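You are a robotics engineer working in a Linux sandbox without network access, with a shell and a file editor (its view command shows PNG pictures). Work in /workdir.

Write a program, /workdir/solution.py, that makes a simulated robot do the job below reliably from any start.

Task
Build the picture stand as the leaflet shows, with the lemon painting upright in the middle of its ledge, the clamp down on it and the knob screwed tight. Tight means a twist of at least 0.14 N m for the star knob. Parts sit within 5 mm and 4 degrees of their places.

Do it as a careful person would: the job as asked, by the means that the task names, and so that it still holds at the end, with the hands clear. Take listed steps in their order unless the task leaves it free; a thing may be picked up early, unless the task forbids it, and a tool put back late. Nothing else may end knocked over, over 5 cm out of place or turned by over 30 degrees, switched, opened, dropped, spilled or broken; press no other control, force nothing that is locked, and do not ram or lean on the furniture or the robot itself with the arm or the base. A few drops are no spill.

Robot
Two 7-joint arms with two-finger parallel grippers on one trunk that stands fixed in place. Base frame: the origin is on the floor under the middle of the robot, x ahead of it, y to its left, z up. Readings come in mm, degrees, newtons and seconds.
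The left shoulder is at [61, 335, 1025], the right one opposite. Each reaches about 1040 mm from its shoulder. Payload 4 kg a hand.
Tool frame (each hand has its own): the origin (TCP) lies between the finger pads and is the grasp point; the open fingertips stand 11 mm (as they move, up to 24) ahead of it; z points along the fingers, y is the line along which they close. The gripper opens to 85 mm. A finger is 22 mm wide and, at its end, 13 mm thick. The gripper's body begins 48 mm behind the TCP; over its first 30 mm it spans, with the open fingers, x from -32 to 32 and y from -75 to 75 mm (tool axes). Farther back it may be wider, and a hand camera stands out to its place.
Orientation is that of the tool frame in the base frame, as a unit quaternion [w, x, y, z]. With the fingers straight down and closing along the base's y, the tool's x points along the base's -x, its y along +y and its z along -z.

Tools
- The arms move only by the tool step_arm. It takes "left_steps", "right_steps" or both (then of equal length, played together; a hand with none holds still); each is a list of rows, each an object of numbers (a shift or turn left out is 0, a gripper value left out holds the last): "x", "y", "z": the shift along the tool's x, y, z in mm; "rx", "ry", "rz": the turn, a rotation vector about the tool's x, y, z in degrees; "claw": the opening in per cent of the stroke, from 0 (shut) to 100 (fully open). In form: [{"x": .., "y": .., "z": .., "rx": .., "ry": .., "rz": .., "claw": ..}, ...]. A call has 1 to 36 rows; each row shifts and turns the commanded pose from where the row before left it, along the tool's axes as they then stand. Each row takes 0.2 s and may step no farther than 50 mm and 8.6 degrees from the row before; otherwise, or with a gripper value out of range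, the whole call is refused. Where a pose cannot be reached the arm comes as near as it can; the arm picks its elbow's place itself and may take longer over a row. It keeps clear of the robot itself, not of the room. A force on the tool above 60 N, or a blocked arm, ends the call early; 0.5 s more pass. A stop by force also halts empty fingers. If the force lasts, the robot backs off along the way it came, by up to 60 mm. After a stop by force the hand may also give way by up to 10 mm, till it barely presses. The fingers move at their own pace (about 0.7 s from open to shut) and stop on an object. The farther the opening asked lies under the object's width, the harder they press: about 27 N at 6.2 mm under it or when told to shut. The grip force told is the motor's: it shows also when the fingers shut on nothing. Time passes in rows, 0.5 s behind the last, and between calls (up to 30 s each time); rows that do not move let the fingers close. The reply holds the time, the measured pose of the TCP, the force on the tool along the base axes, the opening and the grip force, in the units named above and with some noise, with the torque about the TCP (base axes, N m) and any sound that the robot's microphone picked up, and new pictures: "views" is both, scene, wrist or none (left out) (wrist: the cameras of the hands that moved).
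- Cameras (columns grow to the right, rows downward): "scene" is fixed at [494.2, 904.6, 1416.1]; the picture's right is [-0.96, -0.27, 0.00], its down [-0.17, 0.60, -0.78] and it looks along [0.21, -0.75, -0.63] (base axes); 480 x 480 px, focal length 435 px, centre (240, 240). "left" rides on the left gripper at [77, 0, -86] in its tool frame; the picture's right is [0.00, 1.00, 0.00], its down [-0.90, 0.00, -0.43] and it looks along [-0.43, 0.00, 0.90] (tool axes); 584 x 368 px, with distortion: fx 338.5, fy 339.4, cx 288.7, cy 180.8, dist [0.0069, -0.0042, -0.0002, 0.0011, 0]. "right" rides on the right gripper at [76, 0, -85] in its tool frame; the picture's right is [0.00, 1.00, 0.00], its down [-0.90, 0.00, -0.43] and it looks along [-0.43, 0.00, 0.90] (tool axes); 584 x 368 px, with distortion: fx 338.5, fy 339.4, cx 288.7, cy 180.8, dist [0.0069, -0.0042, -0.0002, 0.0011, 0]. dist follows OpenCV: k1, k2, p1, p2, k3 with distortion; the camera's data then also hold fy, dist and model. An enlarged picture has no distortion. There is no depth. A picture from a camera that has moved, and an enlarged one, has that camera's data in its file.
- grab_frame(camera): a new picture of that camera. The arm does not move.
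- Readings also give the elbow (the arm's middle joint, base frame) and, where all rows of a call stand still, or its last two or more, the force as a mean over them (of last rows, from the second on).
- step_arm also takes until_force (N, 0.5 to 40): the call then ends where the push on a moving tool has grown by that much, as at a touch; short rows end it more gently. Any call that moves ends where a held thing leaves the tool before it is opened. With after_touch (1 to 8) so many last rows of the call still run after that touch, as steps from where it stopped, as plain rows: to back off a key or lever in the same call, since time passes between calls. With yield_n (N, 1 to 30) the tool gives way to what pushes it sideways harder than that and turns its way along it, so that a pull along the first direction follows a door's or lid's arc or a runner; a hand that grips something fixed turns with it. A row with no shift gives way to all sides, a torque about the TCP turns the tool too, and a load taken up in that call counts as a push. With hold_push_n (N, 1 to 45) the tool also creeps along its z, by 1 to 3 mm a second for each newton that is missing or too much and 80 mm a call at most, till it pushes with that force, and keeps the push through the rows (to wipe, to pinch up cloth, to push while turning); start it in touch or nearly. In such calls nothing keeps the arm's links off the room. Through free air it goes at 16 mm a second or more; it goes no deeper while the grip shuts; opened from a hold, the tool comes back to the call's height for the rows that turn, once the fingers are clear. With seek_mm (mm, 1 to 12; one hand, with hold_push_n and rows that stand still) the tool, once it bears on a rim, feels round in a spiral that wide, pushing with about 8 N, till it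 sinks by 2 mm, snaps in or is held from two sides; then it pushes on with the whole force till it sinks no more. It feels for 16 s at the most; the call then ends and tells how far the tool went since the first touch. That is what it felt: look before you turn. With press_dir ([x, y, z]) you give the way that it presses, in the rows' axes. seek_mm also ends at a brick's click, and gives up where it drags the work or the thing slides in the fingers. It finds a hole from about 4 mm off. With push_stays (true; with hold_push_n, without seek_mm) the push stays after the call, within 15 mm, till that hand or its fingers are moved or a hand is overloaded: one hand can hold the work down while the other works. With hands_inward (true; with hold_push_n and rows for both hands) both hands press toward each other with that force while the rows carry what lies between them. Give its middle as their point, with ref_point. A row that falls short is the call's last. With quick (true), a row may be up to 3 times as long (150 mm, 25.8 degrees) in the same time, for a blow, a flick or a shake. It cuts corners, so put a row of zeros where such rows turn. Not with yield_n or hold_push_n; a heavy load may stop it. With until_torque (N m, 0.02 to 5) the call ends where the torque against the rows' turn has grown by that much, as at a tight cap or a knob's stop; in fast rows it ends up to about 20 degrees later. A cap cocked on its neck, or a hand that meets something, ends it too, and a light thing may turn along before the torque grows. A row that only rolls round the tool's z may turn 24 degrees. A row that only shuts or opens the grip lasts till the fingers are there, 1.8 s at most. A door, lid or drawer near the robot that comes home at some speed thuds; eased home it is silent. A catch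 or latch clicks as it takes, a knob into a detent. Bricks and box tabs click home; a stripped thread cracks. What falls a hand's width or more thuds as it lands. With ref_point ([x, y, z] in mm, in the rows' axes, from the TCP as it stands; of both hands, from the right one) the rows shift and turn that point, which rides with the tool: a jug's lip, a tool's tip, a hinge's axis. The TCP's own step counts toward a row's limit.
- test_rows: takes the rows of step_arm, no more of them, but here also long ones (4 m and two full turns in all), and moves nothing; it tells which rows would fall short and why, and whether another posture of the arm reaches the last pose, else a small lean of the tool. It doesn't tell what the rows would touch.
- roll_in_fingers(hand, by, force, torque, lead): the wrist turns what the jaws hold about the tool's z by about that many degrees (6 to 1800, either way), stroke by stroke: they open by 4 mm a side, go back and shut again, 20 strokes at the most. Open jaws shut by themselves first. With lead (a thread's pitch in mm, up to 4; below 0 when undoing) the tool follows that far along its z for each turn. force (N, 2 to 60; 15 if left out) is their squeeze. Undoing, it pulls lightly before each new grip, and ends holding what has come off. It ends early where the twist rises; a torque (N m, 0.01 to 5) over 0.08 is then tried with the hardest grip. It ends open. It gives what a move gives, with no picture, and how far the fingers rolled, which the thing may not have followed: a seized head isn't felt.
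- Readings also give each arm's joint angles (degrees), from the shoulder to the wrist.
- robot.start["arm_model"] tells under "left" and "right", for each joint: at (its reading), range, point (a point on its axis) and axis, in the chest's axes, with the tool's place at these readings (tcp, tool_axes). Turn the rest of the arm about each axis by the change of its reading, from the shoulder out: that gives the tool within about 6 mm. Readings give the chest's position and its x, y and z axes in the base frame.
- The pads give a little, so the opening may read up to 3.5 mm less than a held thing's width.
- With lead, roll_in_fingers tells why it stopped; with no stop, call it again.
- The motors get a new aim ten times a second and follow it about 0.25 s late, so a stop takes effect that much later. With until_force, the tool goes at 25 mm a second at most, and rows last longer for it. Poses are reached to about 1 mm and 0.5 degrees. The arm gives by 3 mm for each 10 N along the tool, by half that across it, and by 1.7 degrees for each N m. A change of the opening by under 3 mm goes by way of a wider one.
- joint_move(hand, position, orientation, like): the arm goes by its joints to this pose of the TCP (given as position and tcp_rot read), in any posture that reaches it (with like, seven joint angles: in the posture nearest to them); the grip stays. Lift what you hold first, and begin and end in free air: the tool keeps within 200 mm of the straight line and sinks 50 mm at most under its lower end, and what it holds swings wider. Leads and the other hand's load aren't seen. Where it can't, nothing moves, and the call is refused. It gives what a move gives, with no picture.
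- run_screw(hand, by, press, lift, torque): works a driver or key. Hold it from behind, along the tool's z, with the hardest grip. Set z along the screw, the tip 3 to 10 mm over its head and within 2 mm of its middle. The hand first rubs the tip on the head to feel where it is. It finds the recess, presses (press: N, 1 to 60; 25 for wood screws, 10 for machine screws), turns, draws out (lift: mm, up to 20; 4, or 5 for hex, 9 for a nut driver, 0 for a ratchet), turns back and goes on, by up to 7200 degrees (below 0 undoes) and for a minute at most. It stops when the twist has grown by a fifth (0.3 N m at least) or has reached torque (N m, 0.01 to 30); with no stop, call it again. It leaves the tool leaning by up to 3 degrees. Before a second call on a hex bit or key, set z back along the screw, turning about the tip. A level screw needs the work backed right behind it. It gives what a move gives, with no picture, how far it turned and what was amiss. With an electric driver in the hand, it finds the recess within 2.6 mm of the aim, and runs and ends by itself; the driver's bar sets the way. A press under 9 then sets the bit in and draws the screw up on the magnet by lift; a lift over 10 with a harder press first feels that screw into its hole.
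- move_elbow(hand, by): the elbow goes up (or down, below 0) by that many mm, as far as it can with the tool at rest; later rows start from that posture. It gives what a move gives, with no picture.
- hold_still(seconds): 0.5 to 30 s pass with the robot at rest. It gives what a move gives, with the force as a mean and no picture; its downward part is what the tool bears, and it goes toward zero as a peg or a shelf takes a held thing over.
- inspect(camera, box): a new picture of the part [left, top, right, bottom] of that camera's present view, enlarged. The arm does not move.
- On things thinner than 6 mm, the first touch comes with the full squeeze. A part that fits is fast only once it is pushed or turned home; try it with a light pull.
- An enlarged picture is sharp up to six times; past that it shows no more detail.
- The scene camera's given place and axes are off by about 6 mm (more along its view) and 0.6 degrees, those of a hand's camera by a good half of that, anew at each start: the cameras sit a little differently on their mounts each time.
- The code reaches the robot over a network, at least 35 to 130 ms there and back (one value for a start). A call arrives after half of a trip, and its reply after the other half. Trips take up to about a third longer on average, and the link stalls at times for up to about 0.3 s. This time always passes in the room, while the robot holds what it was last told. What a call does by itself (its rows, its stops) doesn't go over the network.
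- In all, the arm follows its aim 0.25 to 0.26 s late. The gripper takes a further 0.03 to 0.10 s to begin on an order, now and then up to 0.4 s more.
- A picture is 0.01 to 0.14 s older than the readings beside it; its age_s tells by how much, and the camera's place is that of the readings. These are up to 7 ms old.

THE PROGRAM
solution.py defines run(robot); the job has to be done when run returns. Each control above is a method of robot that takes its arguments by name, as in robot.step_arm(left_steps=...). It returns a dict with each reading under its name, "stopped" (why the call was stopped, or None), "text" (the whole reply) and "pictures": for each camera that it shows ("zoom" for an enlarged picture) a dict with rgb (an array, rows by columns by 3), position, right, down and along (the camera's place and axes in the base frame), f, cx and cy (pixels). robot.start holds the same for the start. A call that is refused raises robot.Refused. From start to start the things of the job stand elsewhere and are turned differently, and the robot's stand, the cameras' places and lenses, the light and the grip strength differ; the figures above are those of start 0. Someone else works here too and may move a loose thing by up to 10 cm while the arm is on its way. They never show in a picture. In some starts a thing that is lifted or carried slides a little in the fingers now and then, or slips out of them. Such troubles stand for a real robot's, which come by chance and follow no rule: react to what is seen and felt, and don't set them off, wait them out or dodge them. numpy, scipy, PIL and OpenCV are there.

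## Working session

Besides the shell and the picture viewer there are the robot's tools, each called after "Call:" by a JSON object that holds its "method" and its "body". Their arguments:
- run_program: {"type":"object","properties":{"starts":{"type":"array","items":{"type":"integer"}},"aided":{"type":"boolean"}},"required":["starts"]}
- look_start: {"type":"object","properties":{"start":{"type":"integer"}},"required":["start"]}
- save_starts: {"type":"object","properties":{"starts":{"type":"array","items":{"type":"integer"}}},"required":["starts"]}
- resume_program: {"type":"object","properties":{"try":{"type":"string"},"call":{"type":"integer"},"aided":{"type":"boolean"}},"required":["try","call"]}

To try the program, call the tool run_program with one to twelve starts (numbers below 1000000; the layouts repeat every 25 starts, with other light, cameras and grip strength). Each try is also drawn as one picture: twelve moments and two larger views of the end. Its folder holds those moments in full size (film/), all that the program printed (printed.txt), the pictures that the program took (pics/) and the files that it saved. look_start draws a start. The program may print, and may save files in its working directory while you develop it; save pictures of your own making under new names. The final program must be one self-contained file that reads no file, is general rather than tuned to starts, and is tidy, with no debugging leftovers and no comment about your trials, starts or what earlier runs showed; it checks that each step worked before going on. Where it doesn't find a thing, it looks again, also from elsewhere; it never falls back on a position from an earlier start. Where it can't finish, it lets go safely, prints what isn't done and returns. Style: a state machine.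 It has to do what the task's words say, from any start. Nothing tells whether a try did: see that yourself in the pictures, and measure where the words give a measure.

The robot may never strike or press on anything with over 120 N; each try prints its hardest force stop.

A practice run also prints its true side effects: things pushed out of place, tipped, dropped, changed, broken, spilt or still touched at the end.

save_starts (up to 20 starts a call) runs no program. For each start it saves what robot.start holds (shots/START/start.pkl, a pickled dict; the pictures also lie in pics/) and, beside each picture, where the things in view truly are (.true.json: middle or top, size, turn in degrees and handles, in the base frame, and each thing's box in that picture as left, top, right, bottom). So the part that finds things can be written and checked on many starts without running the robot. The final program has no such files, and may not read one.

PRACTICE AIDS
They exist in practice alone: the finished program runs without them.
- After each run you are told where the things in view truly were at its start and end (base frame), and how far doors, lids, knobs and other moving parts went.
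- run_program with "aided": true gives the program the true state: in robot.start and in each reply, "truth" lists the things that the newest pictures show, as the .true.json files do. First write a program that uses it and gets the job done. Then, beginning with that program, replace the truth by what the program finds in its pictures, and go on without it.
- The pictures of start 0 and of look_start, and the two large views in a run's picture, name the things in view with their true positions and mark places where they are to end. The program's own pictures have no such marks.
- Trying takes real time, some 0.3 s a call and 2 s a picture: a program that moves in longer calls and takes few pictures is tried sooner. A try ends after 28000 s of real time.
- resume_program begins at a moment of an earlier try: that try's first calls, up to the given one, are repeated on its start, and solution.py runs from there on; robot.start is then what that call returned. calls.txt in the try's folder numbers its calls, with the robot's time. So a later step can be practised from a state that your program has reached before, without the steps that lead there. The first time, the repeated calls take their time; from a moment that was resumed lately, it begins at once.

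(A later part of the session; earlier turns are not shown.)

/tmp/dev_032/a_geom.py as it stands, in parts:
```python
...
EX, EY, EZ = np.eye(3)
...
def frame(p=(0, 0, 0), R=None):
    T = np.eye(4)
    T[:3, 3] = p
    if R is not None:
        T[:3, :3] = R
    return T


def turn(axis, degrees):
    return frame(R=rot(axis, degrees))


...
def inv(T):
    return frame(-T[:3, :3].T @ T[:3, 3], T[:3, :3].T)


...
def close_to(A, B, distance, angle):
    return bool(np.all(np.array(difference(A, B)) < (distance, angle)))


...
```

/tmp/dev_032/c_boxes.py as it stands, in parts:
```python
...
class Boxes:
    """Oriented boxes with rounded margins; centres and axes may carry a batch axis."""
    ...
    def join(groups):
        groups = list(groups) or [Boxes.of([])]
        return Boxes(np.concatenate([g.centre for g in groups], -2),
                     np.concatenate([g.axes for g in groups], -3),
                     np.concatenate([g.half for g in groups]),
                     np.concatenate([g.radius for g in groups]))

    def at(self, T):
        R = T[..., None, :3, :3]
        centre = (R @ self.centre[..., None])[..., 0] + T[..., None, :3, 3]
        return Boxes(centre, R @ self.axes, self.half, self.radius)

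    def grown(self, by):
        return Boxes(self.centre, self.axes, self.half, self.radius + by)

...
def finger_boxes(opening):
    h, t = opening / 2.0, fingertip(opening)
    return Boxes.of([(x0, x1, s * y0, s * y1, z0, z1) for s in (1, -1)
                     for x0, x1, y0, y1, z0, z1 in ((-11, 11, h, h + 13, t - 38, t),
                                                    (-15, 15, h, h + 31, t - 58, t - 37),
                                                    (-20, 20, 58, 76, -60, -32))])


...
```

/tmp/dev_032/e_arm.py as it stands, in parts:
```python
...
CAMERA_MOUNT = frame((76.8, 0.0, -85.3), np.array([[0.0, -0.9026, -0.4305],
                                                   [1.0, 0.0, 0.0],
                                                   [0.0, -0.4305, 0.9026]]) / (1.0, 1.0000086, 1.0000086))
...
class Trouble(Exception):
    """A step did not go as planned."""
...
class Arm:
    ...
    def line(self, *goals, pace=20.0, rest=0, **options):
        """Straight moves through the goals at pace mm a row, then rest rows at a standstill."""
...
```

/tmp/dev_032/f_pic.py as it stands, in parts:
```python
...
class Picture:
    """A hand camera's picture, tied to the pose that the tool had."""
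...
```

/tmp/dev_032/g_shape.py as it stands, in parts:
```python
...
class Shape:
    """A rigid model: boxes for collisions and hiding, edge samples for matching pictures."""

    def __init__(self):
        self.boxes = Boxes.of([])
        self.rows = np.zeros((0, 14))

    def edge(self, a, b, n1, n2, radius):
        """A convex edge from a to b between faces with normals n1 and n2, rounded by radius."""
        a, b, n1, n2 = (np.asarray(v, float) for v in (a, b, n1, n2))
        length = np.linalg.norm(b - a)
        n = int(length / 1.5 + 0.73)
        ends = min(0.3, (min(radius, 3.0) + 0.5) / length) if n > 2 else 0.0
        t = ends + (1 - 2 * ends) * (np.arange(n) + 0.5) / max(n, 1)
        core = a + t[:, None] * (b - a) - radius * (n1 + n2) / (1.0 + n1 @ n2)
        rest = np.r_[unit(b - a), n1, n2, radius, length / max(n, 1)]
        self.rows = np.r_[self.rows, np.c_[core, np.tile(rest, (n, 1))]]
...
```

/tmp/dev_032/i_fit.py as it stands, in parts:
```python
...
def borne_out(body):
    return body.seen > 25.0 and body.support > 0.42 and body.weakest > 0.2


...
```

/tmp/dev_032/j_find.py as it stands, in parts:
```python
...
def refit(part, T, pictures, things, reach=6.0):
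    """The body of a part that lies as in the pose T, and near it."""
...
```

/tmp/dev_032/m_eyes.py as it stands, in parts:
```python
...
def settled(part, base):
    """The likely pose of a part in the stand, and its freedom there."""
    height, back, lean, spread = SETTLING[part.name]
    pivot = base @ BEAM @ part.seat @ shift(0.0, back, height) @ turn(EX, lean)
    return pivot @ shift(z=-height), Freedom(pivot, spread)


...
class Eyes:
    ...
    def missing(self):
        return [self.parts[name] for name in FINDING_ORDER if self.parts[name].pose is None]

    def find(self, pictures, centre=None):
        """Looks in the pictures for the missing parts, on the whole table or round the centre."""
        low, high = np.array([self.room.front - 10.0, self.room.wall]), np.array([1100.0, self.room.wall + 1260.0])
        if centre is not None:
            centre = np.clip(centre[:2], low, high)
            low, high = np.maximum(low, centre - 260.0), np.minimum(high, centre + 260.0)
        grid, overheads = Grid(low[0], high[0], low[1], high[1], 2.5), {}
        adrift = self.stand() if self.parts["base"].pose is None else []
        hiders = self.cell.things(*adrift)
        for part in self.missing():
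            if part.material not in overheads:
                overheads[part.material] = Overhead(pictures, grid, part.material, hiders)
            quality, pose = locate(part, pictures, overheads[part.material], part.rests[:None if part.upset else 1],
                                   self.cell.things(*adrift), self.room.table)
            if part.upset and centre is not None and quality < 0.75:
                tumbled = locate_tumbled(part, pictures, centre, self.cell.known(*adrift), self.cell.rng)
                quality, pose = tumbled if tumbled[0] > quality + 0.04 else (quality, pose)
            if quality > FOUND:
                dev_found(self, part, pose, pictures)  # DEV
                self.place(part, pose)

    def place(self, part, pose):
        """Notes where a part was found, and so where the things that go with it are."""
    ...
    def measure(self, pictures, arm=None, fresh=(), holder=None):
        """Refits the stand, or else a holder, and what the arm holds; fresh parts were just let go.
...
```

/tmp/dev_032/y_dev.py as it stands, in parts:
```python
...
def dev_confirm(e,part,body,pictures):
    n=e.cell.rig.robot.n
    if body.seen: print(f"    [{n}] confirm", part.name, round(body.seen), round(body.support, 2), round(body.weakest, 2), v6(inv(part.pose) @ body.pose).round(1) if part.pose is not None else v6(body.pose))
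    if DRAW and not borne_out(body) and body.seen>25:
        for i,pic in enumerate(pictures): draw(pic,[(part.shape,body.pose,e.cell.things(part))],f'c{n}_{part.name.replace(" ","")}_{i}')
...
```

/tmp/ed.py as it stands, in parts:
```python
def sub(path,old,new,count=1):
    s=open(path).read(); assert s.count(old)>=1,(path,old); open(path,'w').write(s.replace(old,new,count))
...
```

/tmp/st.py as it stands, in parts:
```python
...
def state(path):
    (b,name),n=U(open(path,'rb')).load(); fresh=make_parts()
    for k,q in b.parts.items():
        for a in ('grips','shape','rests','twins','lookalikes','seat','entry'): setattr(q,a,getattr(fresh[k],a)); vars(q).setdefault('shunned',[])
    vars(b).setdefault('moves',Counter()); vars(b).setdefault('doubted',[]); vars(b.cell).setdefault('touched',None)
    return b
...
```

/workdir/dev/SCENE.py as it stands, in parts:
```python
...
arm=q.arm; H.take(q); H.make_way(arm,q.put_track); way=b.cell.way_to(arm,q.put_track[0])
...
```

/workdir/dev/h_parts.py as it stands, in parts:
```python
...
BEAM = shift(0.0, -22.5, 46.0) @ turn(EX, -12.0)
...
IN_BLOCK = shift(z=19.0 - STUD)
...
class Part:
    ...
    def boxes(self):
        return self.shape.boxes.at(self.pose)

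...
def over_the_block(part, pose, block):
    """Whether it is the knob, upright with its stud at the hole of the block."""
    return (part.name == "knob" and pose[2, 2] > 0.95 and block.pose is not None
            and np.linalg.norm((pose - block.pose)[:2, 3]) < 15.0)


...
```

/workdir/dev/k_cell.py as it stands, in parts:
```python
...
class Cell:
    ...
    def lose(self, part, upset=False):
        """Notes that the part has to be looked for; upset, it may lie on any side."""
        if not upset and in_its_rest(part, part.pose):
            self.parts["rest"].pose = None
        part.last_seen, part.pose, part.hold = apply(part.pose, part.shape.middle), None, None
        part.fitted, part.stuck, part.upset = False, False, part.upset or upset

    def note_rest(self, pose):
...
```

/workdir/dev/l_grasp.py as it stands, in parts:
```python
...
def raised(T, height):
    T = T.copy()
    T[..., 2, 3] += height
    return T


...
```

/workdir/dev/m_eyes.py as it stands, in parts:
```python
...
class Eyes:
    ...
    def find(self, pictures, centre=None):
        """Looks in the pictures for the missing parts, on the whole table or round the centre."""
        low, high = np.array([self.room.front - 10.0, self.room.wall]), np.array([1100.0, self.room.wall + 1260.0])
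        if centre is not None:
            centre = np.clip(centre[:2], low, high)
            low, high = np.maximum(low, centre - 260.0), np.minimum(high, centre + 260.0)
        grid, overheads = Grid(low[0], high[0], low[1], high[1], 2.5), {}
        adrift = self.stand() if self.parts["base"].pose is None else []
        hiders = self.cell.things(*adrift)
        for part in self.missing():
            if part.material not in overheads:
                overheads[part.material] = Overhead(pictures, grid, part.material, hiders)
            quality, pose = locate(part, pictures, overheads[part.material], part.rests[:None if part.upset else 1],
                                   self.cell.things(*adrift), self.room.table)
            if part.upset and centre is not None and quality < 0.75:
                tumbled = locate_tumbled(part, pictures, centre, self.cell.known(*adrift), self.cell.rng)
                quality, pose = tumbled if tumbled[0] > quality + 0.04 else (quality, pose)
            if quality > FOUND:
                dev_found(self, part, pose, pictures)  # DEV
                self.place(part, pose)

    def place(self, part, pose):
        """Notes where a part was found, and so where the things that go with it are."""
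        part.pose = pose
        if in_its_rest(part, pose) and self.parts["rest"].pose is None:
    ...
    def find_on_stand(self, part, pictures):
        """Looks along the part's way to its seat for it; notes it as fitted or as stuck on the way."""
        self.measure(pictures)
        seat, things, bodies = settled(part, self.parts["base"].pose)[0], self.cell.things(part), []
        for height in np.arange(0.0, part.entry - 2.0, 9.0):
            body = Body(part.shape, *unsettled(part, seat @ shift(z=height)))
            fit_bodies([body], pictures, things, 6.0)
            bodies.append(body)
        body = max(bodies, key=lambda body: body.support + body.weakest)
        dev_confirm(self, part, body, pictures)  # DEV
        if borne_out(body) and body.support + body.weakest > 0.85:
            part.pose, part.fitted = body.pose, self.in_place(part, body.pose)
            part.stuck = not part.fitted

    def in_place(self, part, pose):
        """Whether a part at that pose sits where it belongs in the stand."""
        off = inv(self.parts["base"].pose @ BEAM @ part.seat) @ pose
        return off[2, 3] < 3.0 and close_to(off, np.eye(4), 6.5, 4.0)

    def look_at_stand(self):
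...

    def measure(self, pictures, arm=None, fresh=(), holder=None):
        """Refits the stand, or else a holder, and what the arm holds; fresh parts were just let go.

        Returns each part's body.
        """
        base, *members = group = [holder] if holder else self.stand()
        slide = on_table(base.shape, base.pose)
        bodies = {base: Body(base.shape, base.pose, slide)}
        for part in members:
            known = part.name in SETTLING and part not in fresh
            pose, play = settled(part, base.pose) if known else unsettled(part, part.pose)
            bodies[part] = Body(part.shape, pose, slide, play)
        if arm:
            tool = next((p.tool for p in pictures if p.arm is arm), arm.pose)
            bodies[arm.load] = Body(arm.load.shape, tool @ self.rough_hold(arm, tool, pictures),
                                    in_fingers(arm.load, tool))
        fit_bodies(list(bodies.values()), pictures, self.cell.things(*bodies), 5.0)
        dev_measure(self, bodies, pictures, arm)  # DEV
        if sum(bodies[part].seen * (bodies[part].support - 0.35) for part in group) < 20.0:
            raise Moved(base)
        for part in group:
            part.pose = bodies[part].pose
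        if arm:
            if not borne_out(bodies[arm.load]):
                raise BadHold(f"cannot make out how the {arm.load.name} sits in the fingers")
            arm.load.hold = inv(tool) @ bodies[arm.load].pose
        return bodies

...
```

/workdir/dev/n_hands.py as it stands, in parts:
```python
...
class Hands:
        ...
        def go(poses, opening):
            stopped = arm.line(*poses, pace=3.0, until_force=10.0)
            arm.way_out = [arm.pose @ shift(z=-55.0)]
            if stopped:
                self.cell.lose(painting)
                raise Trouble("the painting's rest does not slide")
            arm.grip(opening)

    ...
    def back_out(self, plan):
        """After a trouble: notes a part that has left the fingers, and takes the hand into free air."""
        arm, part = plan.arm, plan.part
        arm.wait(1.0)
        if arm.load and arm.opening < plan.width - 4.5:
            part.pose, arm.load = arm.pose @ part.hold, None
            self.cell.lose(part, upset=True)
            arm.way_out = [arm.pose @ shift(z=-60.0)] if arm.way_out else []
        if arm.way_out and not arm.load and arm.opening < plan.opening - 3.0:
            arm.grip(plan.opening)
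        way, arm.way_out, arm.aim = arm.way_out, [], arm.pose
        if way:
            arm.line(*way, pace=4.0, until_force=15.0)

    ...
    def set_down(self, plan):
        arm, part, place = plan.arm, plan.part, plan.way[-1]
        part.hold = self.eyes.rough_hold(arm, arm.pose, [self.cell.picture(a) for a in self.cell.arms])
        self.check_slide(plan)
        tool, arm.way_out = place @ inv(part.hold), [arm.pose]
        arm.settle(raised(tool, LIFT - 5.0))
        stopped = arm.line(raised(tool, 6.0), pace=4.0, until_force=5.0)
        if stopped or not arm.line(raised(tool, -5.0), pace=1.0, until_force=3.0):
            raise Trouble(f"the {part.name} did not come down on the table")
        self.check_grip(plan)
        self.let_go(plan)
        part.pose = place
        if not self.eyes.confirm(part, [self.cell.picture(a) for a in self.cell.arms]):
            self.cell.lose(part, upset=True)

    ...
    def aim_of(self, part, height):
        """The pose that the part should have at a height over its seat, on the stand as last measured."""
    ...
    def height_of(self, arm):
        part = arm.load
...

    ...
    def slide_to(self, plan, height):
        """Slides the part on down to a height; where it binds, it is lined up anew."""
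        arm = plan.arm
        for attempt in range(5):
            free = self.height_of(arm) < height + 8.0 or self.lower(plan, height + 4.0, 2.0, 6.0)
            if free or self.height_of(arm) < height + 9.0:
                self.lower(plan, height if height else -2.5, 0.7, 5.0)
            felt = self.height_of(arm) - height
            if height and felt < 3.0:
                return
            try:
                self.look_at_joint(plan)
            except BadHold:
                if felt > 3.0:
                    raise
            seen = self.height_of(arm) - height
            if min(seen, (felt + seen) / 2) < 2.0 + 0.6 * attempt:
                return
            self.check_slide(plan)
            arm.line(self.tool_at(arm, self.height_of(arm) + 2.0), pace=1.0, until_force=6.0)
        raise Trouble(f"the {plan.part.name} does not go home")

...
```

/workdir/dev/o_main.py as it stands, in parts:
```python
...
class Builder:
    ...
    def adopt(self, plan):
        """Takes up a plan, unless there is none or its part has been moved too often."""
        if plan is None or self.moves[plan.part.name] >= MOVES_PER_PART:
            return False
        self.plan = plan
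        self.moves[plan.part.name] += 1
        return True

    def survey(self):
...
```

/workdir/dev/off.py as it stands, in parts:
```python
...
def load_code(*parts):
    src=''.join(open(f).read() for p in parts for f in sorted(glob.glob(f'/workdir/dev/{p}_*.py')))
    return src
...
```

View /tmp/m.png

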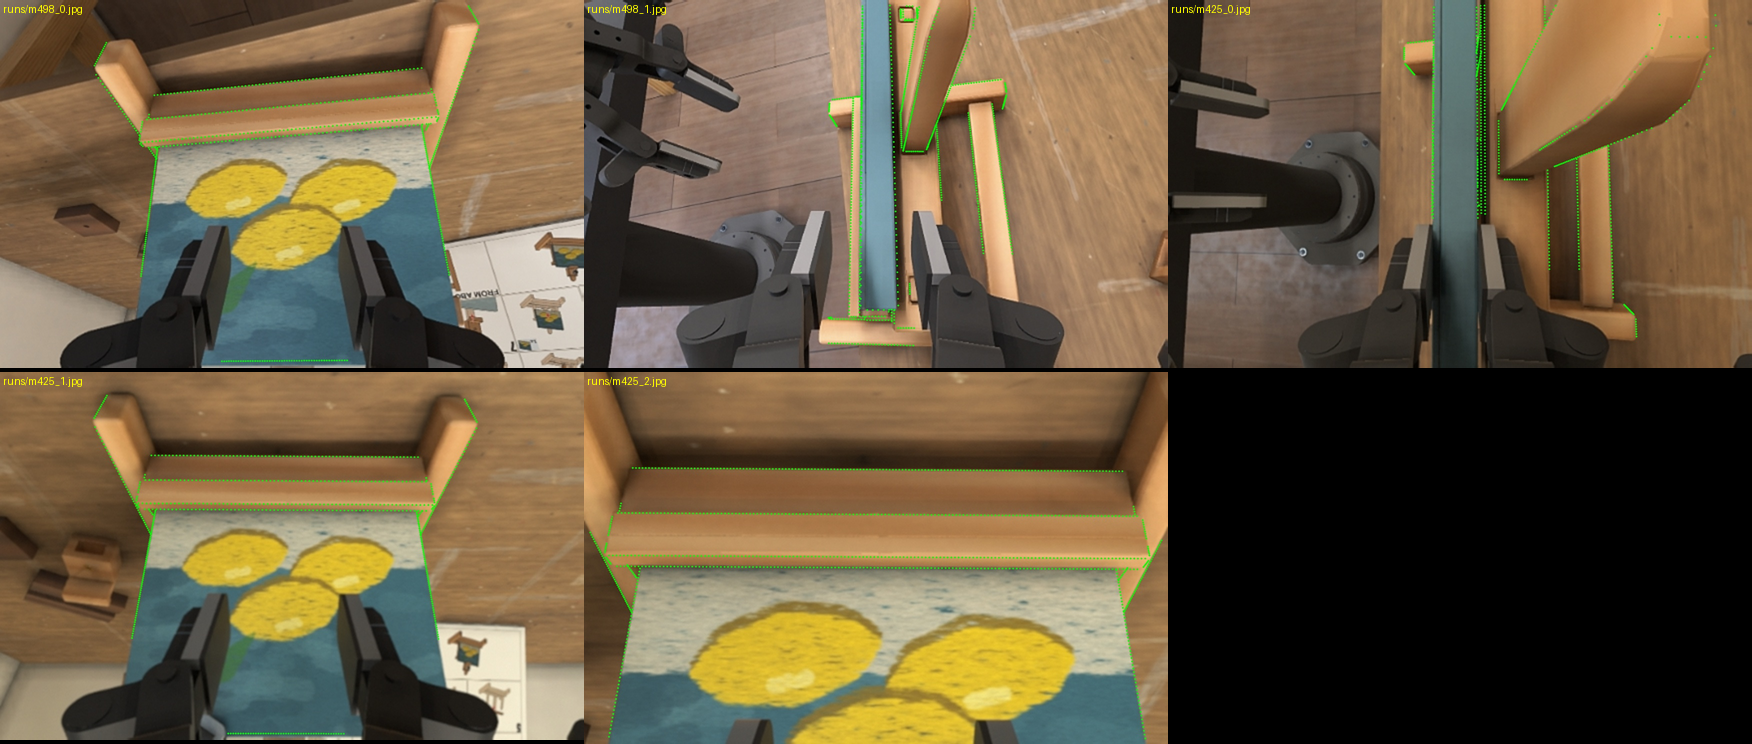

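```bash
cd /workdir; cat > /tmp/e3.py <<'E'
exec(open('/tmp/ed.py').read())
D='/workdir/dev/'; N=D+'n_hands.py'; L=D+'l_grasp.py'; M=D+'m_eyes.py'; G=D+'g_shape.py'; H=D+'h_parts.py'; I=D+'i_fit.py'; K=D+'k_cell.py'
sub(G,'''    """A rigid model: boxes for collisions and hiding, edge samples for matching pictures."""

    def __init__(self):
''','''    """A rigid model: boxes for collisions and hiding, edge samples for matching pictures.

    Clarity is the share of its edges that should show at the least; it is lower for dark or slender things.
    """

    def __init__(self, clarity=0.4):
        self.clarity = clarity
''')
sub(I,'body.support > 0.42 and body.weakest > 0.2','body.support > body.shape.clarity and body.weakest > 0.5 * body.shape.clarity')
for n,c in (('mast',0.37),('post',0.37),('knob',0.32),('block',0.33)):
    sub(H,f'def {n}_shape():\n    s = Shape()',f'def {n}_shape():\n    s = Shape({c})')
sub(K,'''        part.fitted, part.stuck, part.upset = False, False, part.upset or upset
''','''        part.fitted, part.stuck, part.upset = False, False, part.upset or upset or part.name == "knob"
''')
sub(N,'''        stopped = arm.line(raised(tool, 6.0), pace=4.0, until_force=5.0)
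        if stopped or not arm.line(raised(tool, -5.0), pace=1.0, until_force=3.0):
            raise Trouble(f"the {part.name} did not come down on the table")
''','''        if arm.line(raised(tool, 6.0), pace=4.0, until_force=5.0):
            raise Trouble(f"the {part.name} did not come down on the table")
        arm.line(raised(tool, -5.0), pace=1.0, until_force=3.0)
''')
sub(N,'''        if arm.load and arm.opening < plan.width - 4.5:
''','''        if arm.load and arm.opening < (plan.width - 4.5 if arm.way_out else 3.0):
''')
sub(N,'''            seen = self.height_of(arm) - height
            if min(seen, (felt + seen) / 2) < 2.0 + 0.6 * attempt:
''','''            aside, _, seen = (inv(self.aim_of(plan.part, height)) @ arm.pose @ plan.part.hold)[:3, 3]
            if max(min(seen, (felt + seen) / 2), 0.7 * abs(aside)) < 2.0 + 0.6 * attempt:
''')
sub(M,'''        self.measure(pictures)
        seat, things, bodies = settled(part, self.parts["base"].pose)[0], self.cell.things(part), []
''','''        self.measure(pictures, veils=[part.shape.boxes.at(self.parts["base"].pose @ BEAM @ part.seat)])
        seat, things, bodies = settled(part, self.parts["base"].pose)[0], self.cell.things(part), []
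''')
sub(M,'''holder=None):
        """Refits the stand, or else a holder, and what the arm holds; fresh parts were just let go.

        Returns each part's body.
''','''holder=None, veils=()):
        """Refits the stand, or else a holder, and what the arm holds; returns each part's body.

        Fresh parts were just let go, and veils are solids that may hide some of it.
''')
sub(M,'''pictures, self.cell.things(*bodies), 5.0)''','''pictures, Boxes.join([self.cell.things(*bodies), *veils]), 5.0)''')
sub(M,'''        return off[2, 3] < 3.0 and close_to(off, np.eye(4), 6.5, 4.0)
''','''        return off[2, 3] < 3.0 and abs(off[0, 3]) < 4.2 and close_to(off, np.eye(4), 6.5, 4.0)
''')
sub(M,'''    def in_place(self''','''    def find_in_block(self, pictures):
        """Looks whether the knob stands in its block."""
        knob, block = self.parts["knob"], self.parts["block"]
        body = max((refit(knob, block.pose @ IN_BLOCK @ turn(EZ, yaw), pictures, self.cell.things(knob))
                    for yaw in (0.0, 20.0, 40.0)), key=lambda body: body.support)
        dev_confirm(self, knob, body, pictures)  # DEV
        if borne_out(body) and over_the_block(knob, body.pose, block):
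            self.place(knob, body.pose)

    def in_place(self''')
sub(M,'''                self.place(part, pose)

''','''                self.place(part, pose)
        if self.parts["knob"].pose is None and self.parts["block"].pose is not None:
            self.find_in_block(pictures)

''')
E
python3 /tmp/e3.py; grep -n "visible_edges\|least\|clarity" dev/[a-o]_*.py | head -20; ls runs/033_start3/s_* | tail -8;  cat dev/off.py | head -60
```

```text
dev/b_kin.py:39:        th = np.radians(np.atleast_2d(q)) * self.sign
dev/d_plan.py:10:    The brink is the least x that the tool should keep to.
dev/d_plan.py:22:        q = np.atleast_2d(q)
dev/d_plan.py:50:        """Joint tracks (n, m, 7) along poses (n, m, 4, 4) with least joint motion; nan if lost."""
dev/g_shape.py:6:    Clarity is the share of its edges that should show at the least; it is lower for dark or slender things.
dev/g_shape.py:9:    def __init__(self, clarity=0.4):
dev/g_shape.py:10:        self.clarity = clarity
dev/i_fit.py:3:def visible_edges(shape, T, picture, blockers, spacing=4.0):
dev/i_fit.py:82:    return body.seen > 25.0 and body.support > body.shape.clarity and body.weakest > 0.5 * body.shape.clarity
dev/i_fit.py:91:        self.points, tangents, outline, self.length = visible_edges(body.shape, T, picture, blockers)
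dev/j_find.py:220:            points, tangents = visible_edges(part.shape, part.pose, picture, things.grown(-1.0), 2.0)[:2]
dev/k_cell.py:98:        """How bad it would be for a part to fall between the places a and b; 1 at the least."""
dev/l_grasp.py:136:    most, least = stretch.max(-1), stretch.min(-1)
dev/l_grasp.py:137:    return np.where((most < 0.988) & (least > 0.38),
dev/l_grasp.py:138:                    250.0 * np.maximum(most - 0.92, 0.0) + 150.0 * np.maximum(0.5 - least, 0.0), np.inf)
dev/l_grasp.py:173:    def least_costs(self, count):
dev/l_grasp.py:174:        least = np.full(count, np.inf)
dev/l_grasp.py:175:        np.minimum.at(least, self.grasp, self.cost)
dev/l_grasp.py:176:        return least
dev/l_grasp.py:221:        lower = costs + take.least_costs(len(costs))
runs/033_start3/s_search_33.pkl
runs/033_start3/s_search_62.pkl
runs/033_start3/s_set_down_101.pkl
runs/033_start3/s_set_down_49.pkl
runs/033_start3/s_survey_0.pkl
runs/033_start3/s_take_129.pkl
runs/033_start3/s_take_33.pkl
runs/033_start3/s_take_62.pkl
import pickle,time,sys,glob
def load_code(*parts):
    src=''.join(open(f).read() for p in parts for f in sorted(glob.glob(f'/workdir/dev/{p}_*.py')))
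    return src
class FakeRobot:
    class Refused(Exception): pass
    def __init__(s,start): s.start=start
def load_survey(path):
    D=pickle.load(open(path,'rb')); c=Cell(FakeRobot(D['start']))
    pics=[Picture(l['data'],c.rig.arms[l['h']],l['position'],Boxes(**l['blockers'])) for l in D['log']]
    return c,pics
def tile(ims,cols,out='/tmp/m.png',scale=1.0):
    h=max(i.shape[0] for i in ims);w=max(i.shape[1] for i in ims)
    ims=[np.pad(i,((0,h-i.shape[0]),(0,w-i.shape[1]),(0,0))) for i in ims];ims+=[ims[0]*0]*(-len(ims)%cols)
    M=np.concatenate([np.concatenate(ims[i:i+cols],1) for i in range(0,len(ims),cols)])[...,::-1]
    cv2.imwrite(out,cv2.resize(M,None,fx=scale,fy=scale,interpolation=cv2.INTER_AREA))
def teleport(c):
    def travel(arm,q):
        T=arm.kin.forward(q)[0][0]; x,y,z,w=Rotation.from_matrix(T[:3,:3]).as_quat()
        c.rig.readings.update({arm.name+'_position':T[:3,3],arm.name+'_tcp_rot':[w,x,y,z],arm.name+'_joint angles':q}); arm.aim=T
    c.travel=travel
def true_poses(things,table=740):
    out={};LIE=turn(EX,-90)
    for t in things:
        n=t['name'].split()[-1];x,y,z=t['centre'];F=frame((x,y,table),rot(EZ,t['yaw']))
        if n=='post': n='right post' if 'right post' not in out else 'left post'; out[n]=F@shift(0,-90.5,8)@LIE
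        elif n=='mast': out[n]=F@shift(0,-145,7)@LIE
        elif n=='ledge': out[n]=F@shift(y=13.7)
        elif n=='clamp': out[n]=F@shift(0,-23,16.4)@LIE
        elif n=='painting': out[n]=F@shift(z=6); out['rest']=F
        elif n in('base','rail','knob','block'): out[n]=F
    return out
def layout(s):
    import json
    T={}
    for c in ['scene','left','right']:
        for t in json.load(open(f'/workdir/shots/{s}/pics/000_{c}.true.json'))['things']: T[(t['name'],tuple(t['centre']))]=t
    P=true_poses(sorted(T.values(),key=lambda t:t['centre'][1]))
    if 'block' not in P: P['block']=frame({3:(745,-395,740),5:(695,-295,740)}[s],rot(EZ,-90))
    return P
def surveyed(s):
    import os
    c,pics=load_survey(f'/workdir/runs/009_start{s}/log.pkl'); f=f'/tmp/mounts9_{s}.pkl'
    if not os.path.exists(f): calibrate(c.arms,pics); pickle.dump([a.mount for a in c.arms],open(f,'wb'))
    for a,m in zip(c.arms,pickle.load(open(f,'rb'))): a.mount=m
    return c,pics
def known(s):
    import os
    c=Cell(FakeRobot(pickle.load(open(f'/workdir/shots/{s}/start.pkl','rb')))); f=f'/tmp/room9_{s}.pkl'
    if not os.path.exists(f):
        d,pics=surveyed(s)
        for a in d.arms: a.table_colour=table_colour([p for p in pics if p.arm is a],740)
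        survey_room(d.room,pics); pickle.dump(vars(d.room),open(f,'wb'))
    vars(c.room).update(pickle.load(open(f,'rb'))); c.room.clutter=0
    for n,T in layout(s).items(): c.parts[n].pose=T
    c.parts['block'].pose=frame((c.room.front+209,c.room.wall+280,740)); c.parts['knob'].pose=c.parts['knob'].pose@turn(EZ,30)
    return c
def synthetic(seed):
    """a known layout with its parts drawn anew"""
    rng=np.random.default_rng(seed); c=known(seed%12); P=c.parts; bx,by=P['block'].pose[:2,3]; U_=rng.uniform
```

```bash
cd /workdir; export OPENBLAS_NUM_THREADS=1; cat runs/033_start3/pics/$(ls runs/033_start3/pics | grep json | tail -1) | tr -d ' \n' | cut -c1-600; echo; cat >> /tmp/st.py <<'E'
def run_pics(b,run,lo,hi):
    import json,glob
    out=[]
    for f in sorted(glob.glob(run+'/pics/*.json')):
        n,cam=f.split('/')[-1][:-5].split('_')
        if lo<=int(n)<=hi and cam in('left','right'):
            d=json.load(open(f)); d['rgb']=cv2.imread(f[:-5]+'.png')[...,::-1]; arm=b.cell.rig.arms[cam]
            R=np.stack([d[k] for k in('right','down','along')],1)@CAMERA_MOUNT[:3,:3].T
            pos=np.array(d['position'])-R@CAMERA_MOUNT[:3,3]
            p=Picture(d,arm,pos,finger_boxes(60).at(frame(pos,R)).grown(8.0)); p.n=int(n); out.append(p)
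    return out
E
cat > /tmp/t55.py <<'E'
exec(open('/tmp/st.py').read())
DRAW=False
import glob
def test(b,pics,tag):
    knob,block=b.parts['knob'],b.parts['block']
    body = max((refit(knob, block.pose @ IN_BLOCK @ turn(EZ, yaw), pics, b.cell.things(knob)) for yaw in (0.0, 20.0, 40.0)), key=lambda body: body.support)
    print(tag,len(pics),round(body.seen),round(body.support,2),round(body.weakest,2),borne_out(body))
b=state('runs/033_start3/s_take_129.pkl'); P=run_pics(b,'runs/033_start3',0,999); print([p.n for p in P])
test(b,P[:10],'empty'); test(b,P[-10:],'full'); test(b,P[-20:-10],'full'); test(b,P[-33:-30],'full near')
for d in glob.glob('runs/032_start*'):
    b=state(glob.glob(d+'/s_choose_site_*.pkl')[0]); P=run_pics(b,d,1,33); test(b,P,'empty '+d); test(b,P[:3],'    few')
E
python3 /tmp/t55.py | cut -c1-400
```

```text
{"position":[618.0,159.6,1186.8],"right":[-0.9709,-0.0134,-0.2389],"down":[-0.0345,0.9959,0.0842],"along":[0.2368,0.0899,-0.9674],"f":338.5,"cx":288.7,"cy":180.8,"fy":339.4,"dist":[0.0069,-0.0042,-0.0002,0.0011,0],"model":"radial","age_s":0.077}

[0, 0, 7, 11, 15, 18, 22, 27, 31, 35, 39, 42, 46, 48, 51, 64, 67, 75, 78, 83, 85, 87, 147, 149, 152, 153, 160, 161, 168, 169, 179, 181, 183, 190, 194, 197, 201, 205, 208, 211, 214, 219, 222, 225, 228, 232, 236, 240, 244, 248, 251, 255, 259, 262, 265, 268, 273, 276, 280, 283, 286, 290, 294, 298, 301, 304]
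empty 10 906 0.17 0.15 False
full 10 541 0.59 0.55 True
full 10 1048 0.53 0.52 True
full near 3 510 0.58 0.56 True
empty runs/032_start38 7 726 0.19 0.15 False
    few 3 490 0.2 0.2 False
empty runs/032_start24 7 692 0.11 0.09 False
    few 3 365 0.15 0.13 False
empty runs/032_start84 8 967 0.13 0.08 False
    few 3 595 0.16 0.11 False
empty runs/032_start41 7 704 0.11 0.08 False
    few 3 321 0.16 0.13 False
empty runs/032_start40 8 1006 0.14 0.12 False
    few 3 584 0.15 0.11 False
empty runs/032_start45 8 717 0.13 0.07 False
    few 3 391 0.14 0.09 False
empty runs/032_start52 7 705 0.1 0.09 False
    few 3 389 0.11 0.09 False
empty runs/032_start46 7 729 0.11 0.07 False
    few 3 377 0.15 0.13 False
empty runs/032_start86 7 523 0.17 0.14 False
    few 3 386 0.2 0.17 False
empty runs/032_start57 8 844 0.11 0.07 False
    few 3 541 0.15 0.1 False
empty runs/032_start42 7 689 0.11 0.09 False
    few 3 318 0.16 0.13 False
empty runs/032_start37 7 985 0.14 0.12 False
    few 3 603 0.14 0.12 False
```

```bash
cd /workdir; grep -n "find_in_block" -B3 -A3 dev/m_eyes.py | head -50; ls dev/SCENE*; ls runs | tail -3
```

```text
78-                dev_found(self, part, pose, pictures)  # DEV
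79-                self.place(part, pose)
80-        if self.parts["knob"].pose is None and self.parts["block"].pose is not None:
81:            self.find_in_block(pictures)
82-
83-    def place(self, part, pose):
84-        """Notes where a part was found, and so where the things that go with it are."""
--
106-            part.pose, part.fitted = body.pose, self.in_place(part, body.pose)
107-            part.stuck = not part.fitted
108-
109:    def find_in_block(self, pictures):
110-        """Looks whether the knob stands in its block."""
111-        knob, block = self.parts["knob"], self.parts["block"]
112-        body = max((refit(knob, block.pose @ IN_BLOCK @ turn(EZ, yaw), pictures, self.cell.things(knob))
dev/SCENE.py
dev/SCENE_drop.txt
dev/SCENE_knob.txt
033_start21
033_start3
033_start9
```

```bash
cd /workdir; mv dev/SCENE.py dev/SCENE_knob.txt; cat > /tmp/e4.py <<'E'
exec(open('/tmp/ed.py').read())
D='/workdir/dev/'; M=D+'m_eyes.py'; O=D+'o_main.py'
sub(M,'''        if self.parts["knob"].pose is None and self.parts["block"].pose is not None:
            self.find_in_block(pictures)
''','')
sub(M,'''        for part in self.missing():
            if part.material not in''','''        if self.parts["knob"].pose is None and self.parts["block"].pose is not None:
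            self.find_in_block(pictures)
        for part in self.missing():
            if part.material not in''')
sub(O,'''        self.moves[plan.part.name] += 1
''','''        self.moves[plan.part.name] += 1
        print(f"The {plan.arm.name} hand is to {plan.purpose} the {plan.part.name}")
''')
E
python3 /tmp/e4.py; cat > /tmp/lint.py <<'E'
import ast,builtins,symtable,re,sys
src=open('/workdir/solution.py').read(); top=symtable.symtable(src,'s','exec')
defined={s.get_name() for s in top.get_symbols() if s.is_assigned() or s.is_imported() or s.is_namespace()}|set(dir(builtins))
def walk(t):
    for s in t.get_symbols():
        if s.is_global() and s.is_referenced() and s.get_name() not in defined: print('undefined',s.get_name(),t.get_name())
        if t.get_type()=='function' and s.is_local() and s.is_assigned() and not s.is_referenced() and s.get_name()!='_' and not any(s.get_name() in c.get_frees() for c in t.get_children() if c.get_type()=='function'): print('unused local',s.get_name(),t.get_name())
    for c in t.get_children(): walk(c)
walk(top)
tree=ast.parse(src); names=[n.name for n in ast.walk(tree) if isinstance(n,(ast.FunctionDef,ast.ClassDef))]+[n for n in defined if n not in dir(builtins)]
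print('unused:',sorted({n for n in names if not n.startswith('__') and len(re.findall(r'\b'+n+r'\b',src))<2}))
E
./final.sh; python3 /tmp/lint.py; cat dev/z_run.py; head -12 solution.py; grep -n "os\.\|print(" solution.py | cut -c1-150
```

```text
python3.13: No module named pyflakes
3371 solution.py
unused local h finger_boxes
unused local t finger_boxes
unused local link knuckle_boxes
unused local slant knuckle_boxes
unused local k genexpr
unused local row step
unused local free calibrate
unused local z residuals
unused local extent near_turns
unused local closing __init__
unused local span stick_grips
unused local anchors stick_grips
unused local costs stick_grips
unused local places rail_grips
unused local place fit_bodies
unused local solids fit_bodies
unused local grid table_colour
unused local size layer
unused local side top_outline
unused local longest tumbled_poses
unused local middle tumbled_poses
unused local limbs swept
unused local camera views
unused local half boxes
unused local side park
unused local elevation survey
unused local roll survey
unused local directions way_free
unused local path can_swing
unused local astride tipping
unused local before pushing
unused local beam ways_in
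unused local manners fitting_on
unused local start drawing_near
unused local side drawing_near
unused local x sites
unused local yaw sites
unused local target look_about
unused local azimuth look_about
unused local elevation look_about
unused local step push_back
unused local sides sights
unused local held start_thread
unused local bodies finish
unused: []


def run(robot):
    builder = Builder(robot)
    builder.work(builder.survey)
import itertools
from collections import Counter
from contextlib import contextmanager
from dataclasses import dataclass
from functools import partial

import cv2
import numpy as np
from scipy import ndimage
from scipy.spatial import ConvexHull
from scipy.spatial.transform import Rotation

3159:                print(f"Trouble: {trouble}")
3176:        print(f"The {plan.arm.name} hand is to {plan.purpose} the {plan.part.name}")
3205:            print("Cannot find the " + " and the ".join(part.name for part in eyes.missing()))
3245:        print(f"No way to go on with the {part.name}")
3304:            print(f"Trouble: {trouble}")
3324:            print("Not done: the painting's rest is not back at its place")
3349:        print("Not seen at its place: " + ", ".join(amiss) if amiss else "The stand is built and the knob is tight")
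3361:                print(f"Trouble: {trouble}")
3363:        print("Not done: " + ", ".join(left + ["tightening the knob"] * (not self.tight) or ["the last check"]))
```

```bash
cd /workdir; ls; wc -l solution.py; head -30 solution.py; cat final.sh
```

```text
build.sh
dev
final.sh
mont.py
pics
runs
shots
solution.py
start0
tab.py
3371 solution.py
import itertools
from collections import Counter
from contextlib import contextmanager
from dataclasses import dataclass
from functools import partial

import cv2
import numpy as np
from scipy import ndimage
from scipy.spatial import ConvexHull
from scipy.spatial.transform import Rotation

HANDS = ("left", "right")
EX, EY, EZ = np.eye(3)
TABLE_HEIGHT = 740.0


# ---------------------------------------------------------------- geometry

def unit(v):
    v = np.asarray(v, float)
    return v / (np.linalg.norm(v, axis=-1, keepdims=True) + 1e-12)


def rot(axis, degrees=1.0):
    """Rotation by the vector axis * degrees."""
    return Rotation.from_rotvec(np.radians(np.asarray(axis, float) * degrees)).as_matrix()


def rotvec(R):
#!/bin/bash
cd /workdir; ./build.sh abcdefghijklmno z_run.py >/dev/null; grep -v '# DEV$' solution.py > /tmp/f.py; cp /tmp/f.py solution.py
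python3 -c "import ast;ast.parse(open('/workdir/solution.py').read())"; python3 -m pyflakes solution.py 2>&1 | head; wc -l solution.py; grep -n "dev_\|DEV\|open(" solution.py; awk 'length>120' solution.py | cut -c1-60
```

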